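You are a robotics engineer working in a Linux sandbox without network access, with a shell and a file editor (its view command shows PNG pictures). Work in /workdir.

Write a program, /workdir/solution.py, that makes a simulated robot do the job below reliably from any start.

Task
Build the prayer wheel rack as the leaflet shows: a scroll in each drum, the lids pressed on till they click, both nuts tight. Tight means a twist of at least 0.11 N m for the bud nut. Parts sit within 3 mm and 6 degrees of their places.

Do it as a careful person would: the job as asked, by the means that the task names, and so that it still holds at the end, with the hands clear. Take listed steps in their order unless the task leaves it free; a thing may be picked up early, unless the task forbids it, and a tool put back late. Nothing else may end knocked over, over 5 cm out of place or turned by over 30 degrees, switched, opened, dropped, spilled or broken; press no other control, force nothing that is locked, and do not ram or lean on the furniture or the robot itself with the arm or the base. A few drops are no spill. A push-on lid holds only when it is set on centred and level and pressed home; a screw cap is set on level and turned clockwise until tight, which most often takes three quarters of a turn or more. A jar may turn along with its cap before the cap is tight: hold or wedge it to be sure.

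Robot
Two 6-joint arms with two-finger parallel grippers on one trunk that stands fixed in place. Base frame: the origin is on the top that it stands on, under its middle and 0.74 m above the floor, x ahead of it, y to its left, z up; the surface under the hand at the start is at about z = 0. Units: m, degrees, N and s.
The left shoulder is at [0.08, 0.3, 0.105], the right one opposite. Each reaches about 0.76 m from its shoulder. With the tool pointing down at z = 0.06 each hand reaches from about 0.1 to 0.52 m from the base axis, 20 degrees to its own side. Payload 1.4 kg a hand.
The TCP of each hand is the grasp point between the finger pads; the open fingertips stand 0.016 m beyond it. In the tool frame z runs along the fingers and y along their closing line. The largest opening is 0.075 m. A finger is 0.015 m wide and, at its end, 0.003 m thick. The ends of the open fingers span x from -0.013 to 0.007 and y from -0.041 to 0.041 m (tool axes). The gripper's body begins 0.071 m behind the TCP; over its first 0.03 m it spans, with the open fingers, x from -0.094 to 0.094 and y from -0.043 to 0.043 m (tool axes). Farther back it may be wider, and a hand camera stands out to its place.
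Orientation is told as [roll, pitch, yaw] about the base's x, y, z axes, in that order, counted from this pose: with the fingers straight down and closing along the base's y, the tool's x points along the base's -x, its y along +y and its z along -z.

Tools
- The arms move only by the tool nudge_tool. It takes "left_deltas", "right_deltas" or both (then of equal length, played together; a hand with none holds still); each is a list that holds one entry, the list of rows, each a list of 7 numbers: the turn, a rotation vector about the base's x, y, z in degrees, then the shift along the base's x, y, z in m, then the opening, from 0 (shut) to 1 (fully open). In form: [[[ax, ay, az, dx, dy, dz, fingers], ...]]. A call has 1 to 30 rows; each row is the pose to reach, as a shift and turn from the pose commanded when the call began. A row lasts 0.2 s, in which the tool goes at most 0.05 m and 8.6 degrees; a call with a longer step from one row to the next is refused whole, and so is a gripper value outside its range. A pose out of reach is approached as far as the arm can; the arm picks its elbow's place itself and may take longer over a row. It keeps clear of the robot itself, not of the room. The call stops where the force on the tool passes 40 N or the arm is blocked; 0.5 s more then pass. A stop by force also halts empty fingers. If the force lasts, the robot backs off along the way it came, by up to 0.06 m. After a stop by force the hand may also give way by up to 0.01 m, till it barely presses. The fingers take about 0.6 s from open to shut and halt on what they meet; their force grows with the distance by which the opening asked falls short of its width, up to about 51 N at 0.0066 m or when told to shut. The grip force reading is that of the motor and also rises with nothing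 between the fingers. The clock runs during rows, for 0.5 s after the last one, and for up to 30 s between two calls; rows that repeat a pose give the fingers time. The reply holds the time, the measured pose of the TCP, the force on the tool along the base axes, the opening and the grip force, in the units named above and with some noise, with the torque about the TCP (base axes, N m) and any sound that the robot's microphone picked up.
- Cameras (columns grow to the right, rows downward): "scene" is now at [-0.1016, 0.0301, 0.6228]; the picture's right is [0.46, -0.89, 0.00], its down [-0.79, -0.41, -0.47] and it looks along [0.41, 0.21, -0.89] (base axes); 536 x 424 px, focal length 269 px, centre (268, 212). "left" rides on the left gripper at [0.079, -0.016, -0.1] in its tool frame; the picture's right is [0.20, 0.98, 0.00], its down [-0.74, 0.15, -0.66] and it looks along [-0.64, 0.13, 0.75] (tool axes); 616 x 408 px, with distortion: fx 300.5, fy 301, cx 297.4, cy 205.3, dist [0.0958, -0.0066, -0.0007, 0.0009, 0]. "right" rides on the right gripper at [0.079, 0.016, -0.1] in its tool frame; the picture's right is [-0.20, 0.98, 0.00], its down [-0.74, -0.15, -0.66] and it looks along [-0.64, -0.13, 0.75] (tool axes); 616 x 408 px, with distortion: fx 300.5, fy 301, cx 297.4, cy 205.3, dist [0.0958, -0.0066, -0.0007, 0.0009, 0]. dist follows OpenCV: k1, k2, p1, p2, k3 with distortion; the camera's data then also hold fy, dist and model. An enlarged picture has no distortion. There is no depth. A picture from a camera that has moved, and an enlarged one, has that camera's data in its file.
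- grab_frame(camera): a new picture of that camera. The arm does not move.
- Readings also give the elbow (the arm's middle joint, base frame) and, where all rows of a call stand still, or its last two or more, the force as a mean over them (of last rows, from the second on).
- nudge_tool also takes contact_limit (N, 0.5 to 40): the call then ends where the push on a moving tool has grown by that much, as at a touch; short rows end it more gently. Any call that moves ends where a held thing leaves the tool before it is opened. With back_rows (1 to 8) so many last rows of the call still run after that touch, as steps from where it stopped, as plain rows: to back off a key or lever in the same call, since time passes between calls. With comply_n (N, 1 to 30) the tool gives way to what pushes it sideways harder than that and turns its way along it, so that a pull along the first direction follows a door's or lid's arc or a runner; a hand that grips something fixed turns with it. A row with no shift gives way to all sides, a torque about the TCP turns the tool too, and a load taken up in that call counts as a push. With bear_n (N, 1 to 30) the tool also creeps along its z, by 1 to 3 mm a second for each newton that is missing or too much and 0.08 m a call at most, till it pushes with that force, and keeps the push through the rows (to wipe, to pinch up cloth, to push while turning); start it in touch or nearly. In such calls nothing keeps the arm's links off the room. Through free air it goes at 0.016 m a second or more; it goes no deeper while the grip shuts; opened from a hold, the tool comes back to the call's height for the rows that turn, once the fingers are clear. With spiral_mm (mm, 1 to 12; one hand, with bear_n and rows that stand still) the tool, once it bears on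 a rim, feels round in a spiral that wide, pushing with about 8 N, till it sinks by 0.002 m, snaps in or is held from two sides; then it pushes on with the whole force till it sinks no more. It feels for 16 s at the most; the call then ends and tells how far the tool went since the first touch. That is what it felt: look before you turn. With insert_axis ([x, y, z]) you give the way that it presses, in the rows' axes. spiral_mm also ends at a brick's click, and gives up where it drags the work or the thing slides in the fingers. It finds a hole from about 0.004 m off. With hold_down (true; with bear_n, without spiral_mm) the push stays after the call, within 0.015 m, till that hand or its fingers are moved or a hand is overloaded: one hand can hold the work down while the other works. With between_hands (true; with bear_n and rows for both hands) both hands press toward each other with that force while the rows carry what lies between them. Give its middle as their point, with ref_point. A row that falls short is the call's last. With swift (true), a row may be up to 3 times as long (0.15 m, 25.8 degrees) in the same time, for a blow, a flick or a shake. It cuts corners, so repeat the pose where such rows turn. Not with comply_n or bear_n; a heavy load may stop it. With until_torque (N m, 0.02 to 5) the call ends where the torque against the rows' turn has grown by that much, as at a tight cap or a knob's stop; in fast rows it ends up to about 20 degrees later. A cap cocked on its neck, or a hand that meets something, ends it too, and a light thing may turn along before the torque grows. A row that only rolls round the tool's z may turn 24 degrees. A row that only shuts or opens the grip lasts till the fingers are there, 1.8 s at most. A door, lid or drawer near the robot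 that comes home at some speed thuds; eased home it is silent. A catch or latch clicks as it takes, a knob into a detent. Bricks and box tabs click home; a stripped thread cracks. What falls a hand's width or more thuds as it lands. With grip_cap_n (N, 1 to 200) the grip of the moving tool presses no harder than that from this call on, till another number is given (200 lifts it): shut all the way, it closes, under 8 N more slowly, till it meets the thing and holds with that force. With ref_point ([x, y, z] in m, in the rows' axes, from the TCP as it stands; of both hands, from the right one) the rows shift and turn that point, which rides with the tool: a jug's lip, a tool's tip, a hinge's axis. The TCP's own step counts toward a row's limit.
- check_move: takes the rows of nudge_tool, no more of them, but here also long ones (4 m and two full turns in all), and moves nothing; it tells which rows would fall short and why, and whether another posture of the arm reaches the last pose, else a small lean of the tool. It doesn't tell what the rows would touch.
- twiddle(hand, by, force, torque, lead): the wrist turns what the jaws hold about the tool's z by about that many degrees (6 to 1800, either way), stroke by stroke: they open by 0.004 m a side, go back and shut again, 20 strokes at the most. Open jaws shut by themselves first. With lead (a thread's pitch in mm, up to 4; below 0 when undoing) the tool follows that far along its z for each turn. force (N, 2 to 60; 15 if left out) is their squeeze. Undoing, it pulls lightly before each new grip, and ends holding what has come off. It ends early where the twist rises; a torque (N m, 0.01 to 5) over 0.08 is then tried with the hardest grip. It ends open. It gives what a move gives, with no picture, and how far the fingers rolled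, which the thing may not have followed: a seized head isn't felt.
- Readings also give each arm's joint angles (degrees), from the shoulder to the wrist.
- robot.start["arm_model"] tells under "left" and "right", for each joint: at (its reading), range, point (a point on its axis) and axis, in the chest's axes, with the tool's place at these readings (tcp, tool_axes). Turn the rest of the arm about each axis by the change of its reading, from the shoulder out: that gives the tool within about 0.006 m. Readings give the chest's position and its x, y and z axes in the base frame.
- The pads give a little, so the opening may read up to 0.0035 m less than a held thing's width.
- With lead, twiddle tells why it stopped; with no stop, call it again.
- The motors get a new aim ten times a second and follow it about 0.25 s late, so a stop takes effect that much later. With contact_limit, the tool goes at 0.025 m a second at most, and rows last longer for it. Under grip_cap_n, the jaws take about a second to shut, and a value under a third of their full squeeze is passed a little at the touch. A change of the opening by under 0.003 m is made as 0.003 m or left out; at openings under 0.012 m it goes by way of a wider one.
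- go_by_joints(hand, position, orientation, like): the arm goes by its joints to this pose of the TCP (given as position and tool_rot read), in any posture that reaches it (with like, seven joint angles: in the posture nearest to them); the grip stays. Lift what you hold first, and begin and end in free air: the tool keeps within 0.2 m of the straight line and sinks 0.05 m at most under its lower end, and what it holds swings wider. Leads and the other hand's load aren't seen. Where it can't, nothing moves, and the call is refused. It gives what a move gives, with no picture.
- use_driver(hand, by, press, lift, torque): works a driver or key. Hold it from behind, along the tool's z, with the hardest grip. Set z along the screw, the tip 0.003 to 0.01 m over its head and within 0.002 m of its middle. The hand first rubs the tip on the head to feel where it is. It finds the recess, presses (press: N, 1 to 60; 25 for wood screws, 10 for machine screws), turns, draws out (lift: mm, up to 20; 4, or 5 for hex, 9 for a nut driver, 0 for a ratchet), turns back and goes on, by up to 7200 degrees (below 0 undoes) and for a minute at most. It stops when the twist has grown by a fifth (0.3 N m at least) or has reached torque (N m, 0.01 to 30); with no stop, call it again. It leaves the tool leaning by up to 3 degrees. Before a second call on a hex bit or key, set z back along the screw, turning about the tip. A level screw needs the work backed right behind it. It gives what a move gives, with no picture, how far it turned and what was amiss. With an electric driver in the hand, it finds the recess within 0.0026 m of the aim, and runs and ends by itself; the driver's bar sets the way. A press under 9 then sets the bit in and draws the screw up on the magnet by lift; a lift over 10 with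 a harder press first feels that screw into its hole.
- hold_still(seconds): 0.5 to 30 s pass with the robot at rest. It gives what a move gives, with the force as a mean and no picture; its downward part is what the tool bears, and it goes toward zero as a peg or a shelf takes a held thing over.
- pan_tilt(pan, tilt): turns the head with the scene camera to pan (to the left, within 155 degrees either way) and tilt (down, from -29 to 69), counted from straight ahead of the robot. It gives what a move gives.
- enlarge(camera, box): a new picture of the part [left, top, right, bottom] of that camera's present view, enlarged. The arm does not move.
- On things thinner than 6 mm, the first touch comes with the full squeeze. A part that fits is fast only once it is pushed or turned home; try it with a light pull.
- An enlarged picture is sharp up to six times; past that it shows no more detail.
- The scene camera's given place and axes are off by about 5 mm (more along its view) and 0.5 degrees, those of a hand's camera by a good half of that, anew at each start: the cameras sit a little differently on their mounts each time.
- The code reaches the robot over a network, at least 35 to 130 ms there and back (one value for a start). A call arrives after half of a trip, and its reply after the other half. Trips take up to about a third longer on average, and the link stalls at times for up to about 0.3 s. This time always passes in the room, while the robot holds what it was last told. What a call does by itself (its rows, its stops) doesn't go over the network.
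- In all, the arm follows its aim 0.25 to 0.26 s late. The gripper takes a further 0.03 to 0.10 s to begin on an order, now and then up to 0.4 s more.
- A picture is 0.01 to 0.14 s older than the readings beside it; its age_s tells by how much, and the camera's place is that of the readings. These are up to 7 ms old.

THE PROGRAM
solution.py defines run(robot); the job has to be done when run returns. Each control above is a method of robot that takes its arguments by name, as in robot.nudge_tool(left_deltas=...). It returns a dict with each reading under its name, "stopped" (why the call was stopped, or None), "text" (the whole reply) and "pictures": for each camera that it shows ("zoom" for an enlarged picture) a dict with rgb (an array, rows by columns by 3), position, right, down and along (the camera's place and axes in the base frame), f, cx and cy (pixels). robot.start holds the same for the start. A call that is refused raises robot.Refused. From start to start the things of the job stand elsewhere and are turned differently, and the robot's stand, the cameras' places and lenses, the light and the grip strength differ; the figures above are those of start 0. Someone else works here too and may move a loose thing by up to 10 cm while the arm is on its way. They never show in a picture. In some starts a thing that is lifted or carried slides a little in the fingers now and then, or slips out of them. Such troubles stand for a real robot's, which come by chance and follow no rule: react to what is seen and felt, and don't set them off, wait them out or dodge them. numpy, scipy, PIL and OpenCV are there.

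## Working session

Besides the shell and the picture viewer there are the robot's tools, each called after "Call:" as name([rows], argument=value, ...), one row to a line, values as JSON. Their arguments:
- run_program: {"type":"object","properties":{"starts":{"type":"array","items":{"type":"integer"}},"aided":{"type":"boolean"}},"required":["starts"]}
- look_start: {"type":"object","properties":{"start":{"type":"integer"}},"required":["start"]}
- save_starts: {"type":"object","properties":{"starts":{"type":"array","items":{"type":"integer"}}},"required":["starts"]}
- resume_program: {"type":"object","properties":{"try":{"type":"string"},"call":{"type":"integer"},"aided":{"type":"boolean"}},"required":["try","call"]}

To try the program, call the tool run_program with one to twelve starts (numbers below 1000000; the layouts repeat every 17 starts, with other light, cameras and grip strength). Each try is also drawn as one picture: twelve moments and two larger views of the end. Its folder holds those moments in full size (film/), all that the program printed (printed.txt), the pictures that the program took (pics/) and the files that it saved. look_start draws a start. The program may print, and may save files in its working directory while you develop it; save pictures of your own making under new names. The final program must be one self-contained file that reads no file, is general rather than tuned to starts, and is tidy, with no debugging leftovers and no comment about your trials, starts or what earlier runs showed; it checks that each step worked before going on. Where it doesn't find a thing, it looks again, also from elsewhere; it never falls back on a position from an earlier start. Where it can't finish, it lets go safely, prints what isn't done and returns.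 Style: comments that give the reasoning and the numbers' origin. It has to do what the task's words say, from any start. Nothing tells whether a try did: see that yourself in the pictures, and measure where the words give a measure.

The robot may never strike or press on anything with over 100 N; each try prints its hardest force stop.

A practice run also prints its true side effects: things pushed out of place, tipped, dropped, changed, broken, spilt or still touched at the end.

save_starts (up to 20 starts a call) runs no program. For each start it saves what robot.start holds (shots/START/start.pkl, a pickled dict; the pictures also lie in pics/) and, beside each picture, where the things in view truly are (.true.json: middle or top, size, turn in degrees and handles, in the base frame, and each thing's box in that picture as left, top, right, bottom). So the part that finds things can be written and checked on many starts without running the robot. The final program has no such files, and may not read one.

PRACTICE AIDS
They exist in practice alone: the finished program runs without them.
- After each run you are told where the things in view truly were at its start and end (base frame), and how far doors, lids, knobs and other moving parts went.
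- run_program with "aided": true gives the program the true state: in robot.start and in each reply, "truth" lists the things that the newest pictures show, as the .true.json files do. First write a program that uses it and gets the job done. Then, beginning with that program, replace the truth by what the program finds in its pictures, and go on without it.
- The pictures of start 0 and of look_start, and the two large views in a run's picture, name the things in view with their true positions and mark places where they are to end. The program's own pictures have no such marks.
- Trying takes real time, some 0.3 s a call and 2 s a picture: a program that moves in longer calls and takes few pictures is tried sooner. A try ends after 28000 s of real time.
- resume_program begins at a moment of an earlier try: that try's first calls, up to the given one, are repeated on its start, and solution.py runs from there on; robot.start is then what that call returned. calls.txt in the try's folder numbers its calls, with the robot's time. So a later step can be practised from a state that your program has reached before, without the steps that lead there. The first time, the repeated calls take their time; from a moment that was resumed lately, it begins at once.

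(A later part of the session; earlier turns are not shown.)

Call:
run_program(starts=[2053,3413,3430,3402,3403,3404,3408,3415,3416,3411], aided=true)

```text
start 2053: the program ran to its end; ended at 73 s after 96 calls; force stops 0; side effects: none; picture: runs/053_start2053/film.png
truly, at the start (base frame, m): wheel stand middle [0.254, -0.301, 0.066], turned -90.0 degrees; bearing bush middle [0.228, 0.029, 0.005], turned 167.0 degrees; wheel drum middle [0.06, -0.133, 0.024], turned -175.0 degrees; paper scroll middle [0.149, 0.108, 0.019], turned -88.0 degrees; bearing bush middle [0.179, -0.156, 0.005], turned -152.0 degrees; wheel drum middle [0.307, 0.103, 0.024], turned 177.0 degrees; wheel drum middle [0.201, -0.706, 0.024], turned 10.0 degrees; paper scroll middle [0.048, -0.786, 0.019], turned 135.0 degrees; top rail middle [0.382, -0.334, 0.008], turned 79.0 degrees; drum lid middle [0.374, -0.12, 0.013], turned -164.0 degrees; drum lid middle [0.292, -0.858, 0.013], turned 74.0 degrees; drum lid middle [0.176, -0.621, 0.013], turned 6.0 degrees; bud nut middle [0.437, -0.033, 0.014], turned -18.0 degrees; bud nut middle [0.295, -0.675, 0.014], turned 48.0 degrees; lid middle [0.585, 0.21, 0.065], turned -90.0 degrees; beeswax tin middle [0.585, 0.21, 0.035], turned -90.0 degrees
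truly, at the end (base frame, m): wheel stand middle [0.254, -0.301, 0.066], turned -90.0 degrees; bearing bush middle [0.228, 0.029, 0.005], turned 167.0 degrees; wheel drum middle [0.06, -0.133, 0.024], turned -175.0 degrees; paper scroll middle [0.149, 0.108, 0.019], turned -88.0 degrees; bearing bush middle [0.179, -0.156, 0.005], turned -152.0 degrees; wheel drum middle [0.307, 0.103, 0.024], turned 177.0 degrees; paper scroll middle [0.398, -0.559, 0.019], turned -13.0 degrees; bearing bush middle [0.264, -0.529, 0.005], turned -91.0 degrees; wheel drum middle [0.201, -0.706, 0.024], turned 10.0 degrees; paper scroll middle [0.048, -0.786, 0.019], turned 135.0 degrees; top rail middle [0.382, -0.334, 0.008], turned 79.0 degrees; drum lid middle [0.374, -0.12, 0.013], turned -164.0 degrees; drum lid middle [0.292, -0.858, 0.013], turned 74.0 degrees; drum lid middle [0.176, -0.621, 0.013], turned 6.0 degrees; bud nut middle [0.437, -0.033, 0.014], turned -18.0 degrees; bud nut middle [0.295, -0.675, 0.014], turned 48.0 degrees
left q0 -20 room 0.028 park -0.001 right q0 -60 room 0.075 park 0.119 {'lid': 4}

start 3413: the program ran to its end; ended at 68 s after 90 calls; force stops 0; side effects: none; picture: runs/053_start3413/film.png
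truly, at the start (base frame, m): wheel stand middle [0.254, -0.301, 0.066], turned -90.0 degrees; bearing bush middle [0.228, 0.029, 0.005], turned 167.0 degrees; wheel drum middle [0.06, -0.133, 0.024], turned -175.0 degrees; paper scroll middle [0.149, 0.108, 0.019], turned -88.0 degrees; bearing bush middle [0.179, -0.156, 0.005], turned -152.0 degrees; wheel drum middle [0.307, 0.103, 0.024], turned 177.0 degrees; bearing bush middle [0.264, -0.529, 0.005], turned -91.0 degrees; wheel drum middle [0.201, -0.706, 0.024], turned 10.0 degrees; paper scroll middle [0.048, -0.786, 0.019], turned 135.0 degrees; top rail middle [0.382, -0.334, 0.008], turned 79.0 degrees; drum lid middle [0.374, -0.12, 0.013], turned -164.0 degrees; drum lid middle [0.292, -0.858, 0.013], turned 74.0 degrees; drum lid middle [0.176, -0.621, 0.013], turned 6.0 degrees; bud nut middle [0.437, -0.033, 0.014], turned -18.0 degrees; bud nut middle [0.295, -0.675, 0.014], turned 48.0 degrees; lid middle [0.585, 0.21, 0.065], turned -90.0 degrees
truly, at the end (base frame, m): wheel stand middle [0.254, -0.301, 0.066], turned -90.0 degrees; bearing bush middle [0.228, 0.029, 0.005], turned 167.0 degrees; wheel drum middle [0.06, -0.133, 0.024], turned -175.0 degrees; paper scroll middle [0.149, 0.108, 0.019], turned -88.0 degrees; bearing bush middle [0.179, -0.156, 0.005], turned -152.0 degrees; wheel drum middle [0.307, 0.103, 0.024], turned 177.0 degrees; paper scroll middle [0.398, -0.559, 0.019], turned -13.0 degrees; bearing bush middle [0.264, -0.529, 0.005], turned -91.0 degrees; wheel drum middle [0.201, -0.706, 0.024], turned 10.0 degrees; paper scroll middle [0.048, -0.786, 0.019], turned 135.0 degrees; top rail middle [0.382, -0.334, 0.008], turned 79.0 degrees; drum lid middle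 [0.374, -0.12, 0.013], turned -164.0 degrees; drum lid middle [0.292, -0.858, 0.013], turned 74.0 degrees; drum lid middle [0.176, -0.621, 0.013], turned 6.0 degrees; bud nut middle [0.437, -0.033, 0.014], turned -18.0 degrees; bud nut middle [0.295, -0.675, 0.014], turned 48.0 degrees
left q0 -20 room 0.029 park 0.002 right q0 -60 room 0.075 park 0.119 {}

start 3430: the program ran to its end; ended at 68 s after 96 calls; force stops 0; side effects: none; picture: runs/053_start3430/film.png
truly, at the start (base frame, m): wheel stand middle [0.254, -0.301, 0.066], turned -90.0 degrees; bearing bush middle [0.228, 0.029, 0.005], turned 167.0 degrees; wheel drum middle [0.06, -0.133, 0.024], turned -175.0 degrees; paper scroll middle [0.149, 0.108, 0.019], turned -88.0 degrees; bearing bush middle [0.179, -0.156, 0.005], turned -152.0 degrees; wheel drum middle [0.307, 0.103, 0.024], turned 177.0 degrees; paper scroll middle [0.398, -0.559, 0.019], turned -13.0 degrees; wheel drum middle [0.201, -0.706, 0.024], turned 10.0 degrees; paper scroll middle [0.048, -0.786, 0.019], turned 135.0 degrees; top rail middle [0.382, -0.334, 0.008], turned 79.0 degrees; drum lid middle [0.374, -0.12, 0.013], turned -164.0 degrees; drum lid middle [0.292, -0.858, 0.013], turned 74.0 degrees; drum lid middle [0.176, -0.621, 0.013], turned 6.0 degrees; bud nut middle [0.437, -0.033, 0.014], turned -18.0 degrees; bud nut middle [0.295, -0.675, 0.014], turned 48.0 degrees; lid middle [0.585, 0.21, 0.065], turned -90.0 degrees
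truly, at the end (base frame, m): wheel stand middle [0.254, -0.301, 0.066], turned -90.0 degrees; bearing bush middle [0.228, 0.029, 0.005], turned 167.0 degrees; wheel drum middle [0.06, -0.133, 0.024], turned -175.0 degrees; paper scroll middle [0.149, 0.108, 0.019], turned -88.0 degrees; bearing bush middle [0.179, -0.156, 0.005], turned -152.0 degrees; wheel drum middle [0.307, 0.103, 0.024], turned 177.0 degrees; paper scroll middle [0.398, -0.559, 0.019], turned -13.0 degrees; bearing bush middle [0.264, -0.529, 0.005], turned -91.0 degrees; wheel drum middle [0.201, -0.706, 0.024], turned 10.0 degrees; paper scroll middle [0.048, -0.786, 0.019], turned 135.0 degrees; top rail middle [0.382, -0.334, 0.008], turned 79.0 degrees; drum lid middle [0.374, -0.12, 0.013], turned -164.0 degrees; drum lid middle [0.292, -0.858, 0.013], turned 74.0 degrees; drum lid middle [0.176, -0.621, 0.013], turned 6.0 degrees; bud nut middle [0.437, -0.033, 0.014], turned -18.0 degrees; bud nut middle [0.295, -0.675, 0.014], turned 48.0 degrees
left q0 -20 room 0.087 park 0.005 right q0 -60 room 0.076 park 0.119 {'lid': 4}

start 3402: the program ran to its end; ended at 74 s after 96 calls; force stops 0; side effects: none; picture: runs/053_start3402/film.png
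truly, at the start (base frame, m): wheel stand middle [0.29, -0.23, 0.066], turned -90.0 degrees; bearing bush middle [0.08, -0.088, 0.005], turned 145.0 degrees; wheel drum middle [0.129, -0.163, 0.024], turned 11.0 degrees; paper scroll middle [0.398, -0.124, 0.019], turned 126.0 degrees; bearing bush middle [0.374, 0.187, 0.005], turned -33.0 degrees; wheel drum middle [0.242, -0.011, 0.024], turned 130.0 degrees; paper scroll middle [0.334, -0.604, 0.019], turned 180.0 degrees; bearing bush middle [0.412, -0.23, 0.005], turned 46.0 degrees; wheel drum middle [0.349, -0.507, 0.024], turned -57.0 degrees; paper scroll middle [0.317, -0.43, 0.019], turned -20.0 degrees; top rail middle [0.202, -0.236, 0.008], turned -85.0 degrees; drum lid middle [0.184, 0.106, 0.013], turned 73.0 degrees; drum lid middle [0.037, -0.56, 0.013], turned -60.0 degrees; drum lid middle [0.163, -0.574, 0.013], turned -35.0 degrees; bud nut middle [0.315, 0.106, 0.014], turned 118.0 degrees; leaflet middle [0.575, -0.248, 0.133], turned -98.0 degrees
truly, at the end (base frame, m): wheel stand middle [0.29, -0.23, 0.066], turned -90.0 degrees; bearing bush middle [0.08, -0.088, 0.005], turned 145.0 degrees; wheel drum middle [0.129, -0.163, 0.024], turned 11.0 degrees; paper scroll middle [0.398, -0.124, 0.019], turned 126.0 degrees; bearing bush middle [0.374, 0.187, 0.005], turned -33.0 degrees; wheel drum middle [0.242, -0.011, 0.024], turned 130.0 degrees; paper scroll middle [0.334, -0.604, 0.019], turned 180.0 degrees; bearing bush middle [0.412, -0.23, 0.005], turned 46.0 degrees; wheel drum middle [0.349, -0.507, 0.024], turned -57.0 degrees; paper scroll middle [0.317, -0.43, 0.019], turned -20.0 degrees; top rail middle [0.202, -0.236, 0.008], turned -85.0 degrees; drum lid middle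 [0.184, 0.106, 0.013], turned 73.0 degrees; drum lid middle [0.037, -0.56, 0.013], turned -60.0 degrees; drum lid middle [0.163, -0.574, 0.013], turned -35.0 degrees; bud nut middle [0.315, 0.106, 0.014], turned 118.0 degrees; lid middle [0.585, 0.31, 0.065], turned -90.0 degrees
left q0 0 room 0.053 park 0.099 right q0 -60 room 0.073 park 0.114 {}

start 3403: the program ran to its end; ended at 101 s after 117 calls; force stops 0; side effects: none; picture: runs/053_start3403/film.png
truly, at the start (base frame, m): wheel stand middle [0.297, -0.235, 0.066], turned -90.0 degrees; bearing bush middle [0.376, -0.192, 0.005], turned 137.0 degrees; wheel drum middle [0.355, -0.027, 0.024], turned -137.0 degrees; paper scroll middle [0.342, 0.115, 0.019], turned -10.0 degrees; bearing bush middle [0.435, -0.002, 0.005], turned -71.0 degrees; wheel drum middle [0.469, -0.187, 0.024], turned 49.0 degrees; paper scroll middle [0.096, -0.165, 0.019], turned 37.0 degrees; bearing bush middle [0.171, -0.484, 0.005], turned -59.0 degrees; wheel drum middle [0.101, -0.489, 0.024], turned -111.0 degrees; paper scroll middle [0.409, -0.489, 0.019], turned 164.0 degrees; top rail middle [0.207, -0.225, 0.008], turned -95.0 degrees; drum lid middle [0.171, 0.084, 0.013], turned 148.0 degrees; drum lid middle [0.357, -0.587, 0.013], turned -15.0 degrees; drum lid middle [0.252, -0.664, 0.013], turned -65.0 degrees; bud nut middle [0.057, -0.061, 0.014], turned 114.0 degrees; bud nut middle [0.15, -0.672, 0.014], turned 157.0 degrees
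truly, at the end (base frame, m): wheel stand middle [0.297, -0.235, 0.066], turned -90.0 degrees; bearing bush middle [0.376, -0.192, 0.005], turned 137.0 degrees; wheel drum middle [0.355, -0.027, 0.024], turned -137.0 degrees; paper scroll middle [0.342, 0.115, 0.019], turned -10.0 degrees; bearing bush middle [0.435, -0.002, 0.005], turned -71.0 degrees; wheel drum middle [0.469, -0.187, 0.024], turned 49.0 degrees; paper scroll middle [0.096, -0.165, 0.019], turned 37.0 degrees; bearing bush middle [0.171, -0.484, 0.005], turned -59.0 degrees; wheel drum middle [0.101, -0.489, 0.024], turned -111.0 degrees; paper scroll middle [0.409, -0.489, 0.019], turned 164.0 degrees; top rail middle [0.207, -0.225, 0.008], turned -95.0 degrees; drum lid middle [0.171, 0.084, 0.013], turned 148.0 degrees; drum lid middle [0.357, -0.587, 0.013], turned -15.0 degrees; drum lid middle [0.252, -0.664, 0.013], turned -65.0 degrees; bud nut middle [0.057, -0.061, 0.014], turned 114.0 degrees; bud nut middle [0.15, -0.672, 0.014], turned 157.0 degrees
left q0 15 room 0.038 park 0.097 right q0 -43 room 0.043 park 0.119 {}

start 3404: the program ran to its end; ended at 73 s after 77 calls; force stops 0; side effects: none; picture: runs/053_start3404/film.png
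truly, at the start (base frame, m): wheel stand middle [0.362, -0.205, 0.066], turned -47.0 degrees; bearing bush middle [0.387, -0.111, 0.005], turned -160.0 degrees; wheel drum middle [0.16, -0.015, 0.024], turned -84.0 degrees; paper scroll middle [0.074, 0.072, 0.019], turned 55.0 degrees; bearing bush middle [0.206, -0.273, 0.005], turned 86.0 degrees; wheel drum middle [0.013, -0.175, 0.024], turned -52.0 degrees; paper scroll middle [0.301, -0.39, 0.019], turned -20.0 degrees; wheel drum middle [0.752, -0.379, 0.024], turned 121.0 degrees; paper scroll middle [0.48, -0.173, 0.019], turned -163.0 degrees; top rail middle [0.31, -0.276, 0.008], turned 136.0 degrees; drum lid middle [0.077, -0.058, 0.013], turned 176.0 degrees; drum lid middle [0.658, -0.226, 0.013], turned 98.0 degrees; drum lid middle [0.571, -0.5, 0.013], turned -127.0 degrees; bud nut middle [0.243, -0.036, 0.014], turned 117.0 degrees; bud nut middle [0.656, -0.537, 0.014], turned -126.0 degrees; lid middle [0.194, 0.421, 0.065], turned -45.0 degrees
truly, at the end (base frame, m): wheel stand middle [0.362, -0.205, 0.066], turned -47.0 degrees; bearing bush middle [0.387, -0.111, 0.005], turned -160.0 degrees; wheel drum middle [0.16, -0.015, 0.024], turned -84.0 degrees; paper scroll middle [0.074, 0.072, 0.019], turned 55.0 degrees; bearing bush middle [0.206, -0.273, 0.005], turned 86.0 degrees; wheel drum middle [0.013, -0.175, 0.024], turned -52.0 degrees; paper scroll middle [0.301, -0.39, 0.019], turned -20.0 degrees; bearing bush middle [0.517, -0.402, 0.005], turned -88.0 degrees; wheel drum middle [0.752, -0.379, 0.024], turned 121.0 degrees; paper scroll middle [0.48, -0.173, 0.019], turned -163.0 degrees; top rail middle [0.31, -0.276, 0.008], turned 136.0 degrees; drum lid middle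 [0.077, -0.058, 0.013], turned 176.0 degrees; drum lid middle [0.658, -0.226, 0.013], turned 98.0 degrees; drum lid middle [0.571, -0.5, 0.013], turned -127.0 degrees; bud nut middle [0.243, -0.036, 0.014], turned 117.0 degrees; bud nut middle [0.656, -0.537, 0.014], turned -126.0 degrees
left q0 45 room 0.032 park 0.075 right q0 -60 room 0.075 park 0.119 {}

start 3408: the program ran to its end; ended at 73 s after 93 calls; force stops 0; side effects: none; picture: runs/053_start3408/film.png
truly, at the start (base frame, m): wheel stand middle [0.44, -0.235, 0.066], turned -49.0 degrees; wheel drum middle [-0.072, -0.083, 0.024], turned -138.0 degrees; paper scroll middle [0.029, -0.142, 0.019], turned 66.0 degrees; wheel drum middle [0.179, -0.06, 0.024], turned -73.0 degrees; paper scroll middle [0.583, -0.437, 0.019], turned 102.0 degrees; wheel drum middle [0.668, -0.67, 0.024], turned 79.0 degrees; paper scroll middle [0.513, -0.482, 0.019], turned 47.0 degrees; top rail middle [0.275, -0.387, 0.008], turned 10.0 degrees; drum lid middle [0.257, 0.112, 0.013], turned 32.0 degrees; drum lid middle [0.684, -0.543, 0.013], turned -97.0 degrees; drum lid middle [0.652, -0.311, 0.013], turned -178.0 degrees; bud nut middle [0.271, -0.112, 0.014], turned 104.0 degrees; bud nut middle [0.419, -0.426, 0.014], turned 46.0 degrees; lid middle [0.265, 0.35, 0.065], turned -45.0 degrees; beeswax tin middle [0.265, 0.35, 0.035], turned -45.0 degrees; leaflet middle [0.674, -0.032, 0.133], turned -56.0 degrees
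truly, at the end (base frame, m): wheel stand middle [0.44, -0.235, 0.066], turned -49.0 degrees; bearing bush middle [0.43, -0.105, 0.005], turned 169.0 degrees; wheel drum middle [-0.072, -0.083, 0.024], turned -138.0 degrees; paper scroll middle [0.029, -0.142, 0.019], turned 66.0 degrees; bearing bush middle [0.404, -0.021, 0.005], turned -45.0 degrees; wheel drum middle [0.179, -0.06, 0.024], turned -73.0 degrees; paper scroll middle [0.583, -0.437, 0.019], turned 102.0 degrees; bearing bush middle [0.505, -0.418, 0.005], turned -164.0 degrees; wheel drum middle [0.668, -0.67, 0.024], turned 79.0 degrees; paper scroll middle [0.513, -0.482, 0.019], turned 47.0 degrees; top rail middle [0.275, -0.387, 0.008], turned 10.0 degrees; drum lid middle [0.257, 0.112, 0.013], turned 32.0 degrees; drum lid middle [0.684, -0.543, 0.013], turned -97.0 degrees; drum lid middle [0.652, -0.311, 0.013], turned -178.0 degrees; bud nut middle [0.271, -0.112, 0.014], turned 104.0 degrees; bud nut middle [0.419, -0.426, 0.014], turned 46.0 degrees
left q0 15 room 0.034 park 0.033 right q0 -60 room 0.075 park 0.119 {}

start 3415: the simulator could not run this start; take another

start 3416: the program ran to its end; ended at 74 s after 86 calls; force stops 0; side effects: none; picture: runs/053_start3416/film.png
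truly, at the start (base frame, m): wheel stand middle [0.456, -0.239, 0.066], turned -47.0 degrees; bearing bush middle [0.358, -0.074, 0.005], turned 33.0 degrees; wheel drum middle [0.185, -0.052, 0.024], turned 60.0 degrees; paper scroll middle [0.057, -0.125, 0.019], turned -88.0 degrees; bearing bush middle [0.273, -0.042, 0.005], turned -82.0 degrees; wheel drum middle [0.428, -0.05, 0.024], turned -76.0 degrees; paper scroll middle [0.333, -0.37, 0.019], turned -31.0 degrees; bearing bush middle [0.63, -0.291, 0.005], turned -160.0 degrees; wheel drum middle [0.708, -0.567, 0.024], turned -121.0 degrees; paper scroll middle [0.462, -0.521, 0.019], turned -133.0 degrees; top rail middle [0.381, -0.28, 0.008], turned -45.0 degrees; drum lid middle [0.248, 0.018, 0.013], turned 48.0 degrees; drum lid middle [0.539, -0.471, 0.013], turned 101.0 degrees; drum lid middle [0.653, -0.432, 0.013], turned -85.0 degrees; bud nut middle [0.265, -0.358, 0.014], turned -35.0 degrees; lid middle [0.265, 0.35, 0.065], turned -45.0 degrees
truly, at the end (base frame, m): wheel stand middle [0.456, -0.239, 0.066], turned -47.0 degrees; bearing bush middle [0.358, -0.074, 0.005], turned 33.0 degrees; wheel drum middle [0.185, -0.052, 0.024], turned 60.0 degrees; paper scroll middle [0.057, -0.125, 0.019], turned -88.0 degrees; bearing bush middle [0.273, -0.042, 0.005], turned -82.0 degrees; wheel drum middle [0.428, -0.05, 0.024], turned -76.0 degrees; paper scroll middle [0.333, -0.37, 0.019], turned -31.0 degrees; bearing bush middle [0.63, -0.291, 0.005], turned -160.0 degrees; wheel drum middle [0.708, -0.567, 0.024], turned -121.0 degrees; paper scroll middle [0.462, -0.521, 0.019], turned -133.0 degrees; top rail middle [0.381, -0.28, 0.008], turned -45.0 degrees; drum lid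 middle [0.248, 0.018, 0.013], turned 48.0 degrees; drum lid middle [0.539, -0.471, 0.013], turned 101.0 degrees; drum lid middle [0.653, -0.432, 0.013], turned -85.0 degrees; bud nut middle [0.265, -0.358, 0.014], turned -35.0 degrees; bud nut middle [0.792, -0.472, 0.014], turned -168.0 degrees
left q0 30 room 0.046 park 0.045 right q0 -60 room 0.076 park 0.119 {}

start 3411: the program ran to its end; ended at 73 s after 98 calls; force stops 0; side effects: none; picture: runs/053_start3411/film.png
truly, at the start (base frame, m): wheel stand middle [0.29, -0.03, 0.066], turned -90.0 degrees; bearing bush middle [0.138, -0.041, 0.005], turned 87.0 degrees; wheel drum middle [0.327, 0.433, 0.024], turned 73.0 degrees; paper scroll middle [0.44, 0.256, 0.019], turned -9.0 degrees; bearing bush middle [0.374, 0.252, 0.005], turned -121.0 degrees; wheel drum middle [0.44, 0.34, 0.024], turned 12.0 degrees; bearing bush middle [0.452, -0.217, 0.005], turned -11.0 degrees; wheel drum middle [0.277, -0.295, 0.024], turned 32.0 degrees; paper scroll middle [0.127, -0.13, 0.019], turned 175.0 degrees; top rail middle [0.197, -0.03, 0.008], turned -90.0 degrees; drum lid middle [0.41, 0.101, 0.013], turned 17.0 degrees; drum lid middle [0.089, -0.522, 0.013], turned 8.0 degrees; drum lid middle [0.444, -0.346, 0.013], turned -48.0 degrees; bud nut middle [0.302, 0.167, 0.014], turned 98.0 degrees; bud nut middle [0.414, -0.469, 0.014], turned 125.0 degrees; lid middle [0.585, 0.51, 0.065], turned -90.0 degrees
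truly, at the end (base frame, m): wheel stand middle [0.29, -0.03, 0.066], turned -90.0 degrees; bearing bush middle [0.138, -0.041, 0.005], turned 87.0 degrees; paper scroll middle [0.44, 0.256, 0.019], turned -9.0 degrees; bearing bush middle [0.374, 0.252, 0.005], turned -121.0 degrees; wheel drum middle [0.44, 0.34, 0.024], turned 12.0 degrees; paper scroll middle [0.324, -0.543, 0.019], turned -20.0 degrees; bearing bush middle [0.452, -0.217, 0.005], turned -11.0 degrees; wheel drum middle [0.277, -0.295, 0.024], turned 32.0 degrees; paper scroll middle [0.127, -0.13, 0.019], turned 175.0 degrees; top rail middle [0.197, -0.03, 0.008], turned -90.0 degrees; drum lid middle [0.41, 0.101, 0.013], turned 17.0 degrees; drum lid middle [0.089, -0.522, 0.013], turned 8.0 degrees; drum lid middle [0.444, -0.346, 0.013], turned -48.0 degrees; bud nut middle [0.302, 0.167, 0.014], turned 98.0 degrees; bud nut middle [0.414, -0.469, 0.014], turned 125.0 degrees; lid middle [0.545, -0.63, 0.104], turned -90.0 degrees
left q0 60 room 0.076 park 0.119 right q0 -60 room 0.075 park 0.119 {}
```

```bash
cd /workdir; grep "thing lid" runs/053_start2053/log.txt | head; grep "thing lid" runs/053_start3430/log.txt | head; diff -r bak/src_049 src
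```

```text
  96   68.4 thing lid [ 0.376  -0.1181 -0.    ] -0.0 NoneType
  96   68.4 thing lid [ 0.6448 -0.8258  0.    ] -0.0 NoneType
  96   68.4 thing lid [ 0.2966 -0.8583  0.    ] 0.0 NoneType
  96   68.4 thing lid [ 0.1801 -0.6214 -0.    ] -0.0 NoneType
  96   63.8 thing lid [ 0.3726 -0.1215 -0.    ] 0.0 NoneType
  96   63.8 thing lid [ 0.215  -0.7452  0.    ] 0.0 NoneType
  96   63.8 thing lid [ 0.2879 -0.858   0.    ] 0.0 NoneType
  96   63.8 thing lid [ 0.1735 -0.6221 -0.    ] -0.1 NoneType
diff -r bak/src_049/d_arm.py src/d_arm.py
11a12,15
> class NoWay(Setback):
>     """No clear way was found for an arm, which is still where it was."""
> 
> 
diff -r bak/src_049/f_plan.py src/f_plan.py
469c469
<     raise Setback(f"no clear way for the {arm.hand} arm")
---
>     raise NoWay(f"no clear way for the {arm.hand} arm")
473,474c473,475
<     """Draw an arm in and turn it outward, as far as what stands beside the table allows. Its elbow
<     then leans back, so it stays farther out where the other arm (given as balls) needs that room."""
---
>     """Draw an arm in and turn it outward, as far as what stands beside the table allows; next to a
>     wall that is a little inward. Its elbow then leans back, so it stays farther out where the other
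>     arm (given as balls) needs that room. Tells if there was a way."""
476,478c477,479
<                   for reach in (0.23, 0.36) for outward in (60, 45, 30, 15, 0)])
<     there = np.abs(Q - arm.q).max(1) < 3
<     merit = np.minimum(room(rig, arm, Q, OPEN, burden(arm), present=True), 0.03) + 2 * MM * there
---
>                   for reach in (0.23, 0.36) for outward in (60, 45, 30, 15, 0, -20)])
>     there, clear = np.abs(Q - arm.q).max(1) < 3, room(rig, arm, Q, OPEN, burden(arm), present=True)
>     merit = np.minimum(clear, 0.03) + np.where(there, 2 * MM, -0.1 * (clear < 3 * MM))
481,482c482,487
<     if not there[merit.argmax()]:
<         travel(rig, arm, Q[merit.argmax()], alone=True)
---
>     for k in np.argsort(-merit, kind="stable")[:3]:
>         with contextlib.suppress(NoWay):
>             if not there[k]:
>                 travel(rig, arm, Q[k], alone=True)
>             return True
>     return False
diff -r bak/src_049/h_job.py src/h_job.py
193,195c193
<     try:
<         park(rig, arm)
<     except Setback:  # the other arm may have to make way first
---
>     if not park(rig, arm):  # the other arm may have to make way first
```

```bash
cd /workdir; grep "thing " runs/053_start3430/log.txt | head -30; ls runs/053_start3430 | head -30; ls shots | head -40; wc -l src/*.py
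```

```text
  96   63.8 thing drum [ 0.0576 -0.1334 -0.    ] 0.0 NoneType
  96   63.8 thing lid [ 0.3726 -0.1215 -0.    ] 0.0 NoneType
  96   63.8 thing drum [ 0.3055  0.1013 -0.    ] 0.0 NoneType
  96   63.8 thing scroll [ 0.1477  0.1069 -0.    ] -0.0 NoneType
  96   63.8 thing bush [ 0.177  -0.1573 -0.    ] -0.0 NoneType
  96   63.8 thing nut [ 0.4355 -0.035  -0.    ] 0.0 NoneType
  96   63.8 thing bush [ 0.2264  0.0275 -0.    ] -0.0 NoneType
  96   63.8 thing stand [ 0.2514 -0.3027  0.0001] 90.0 NoneType
  96   63.8 thing rail [ 0.3801 -0.3359 -0.    ] 79.3 NoneType
  96   63.8 thing scroll [ 0.3948 -0.5609  0.    ] -0.0 NoneType
  96   63.8 thing scroll [ 0.0446 -0.7861  0.    ] -0.0 NoneType
  96   63.8 thing lid [ 0.215  -0.7452  0.    ] 0.0 NoneType
  96   63.8 thing lid [ 0.2879 -0.858   0.    ] 0.0 NoneType
  96   63.8 thing lid [ 0.1735 -0.6221 -0.    ] -0.1 NoneType
  96   63.8 thing drum [ 0.1984 -0.7069 -0.    ] -0.1 NoneType
  96   63.8 thing bush [ 0.2618 -0.5307 -0.    ] -0.0 NoneType
  96   63.8 thing nut [ 0.2923 -0.6767  0.    ] 0.0 NoneType
calls.txt
ck
film
film.png
fits
ft.pkl
log.txt
map.png
maps
pics
printed.txt
solution.py
0
1
10
11
12
13
14
15
16
2
3
4
5
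6
7
8
9
   160 src/a_geometry.py
   338 src/b_vision.py
   162 src/c_models.py
   323 src/d_arm.py
   440 src/e_world.py
   520 src/f_plan.py
   447 src/g_skills.py
   263 src/h_job.py
  2653 total
```

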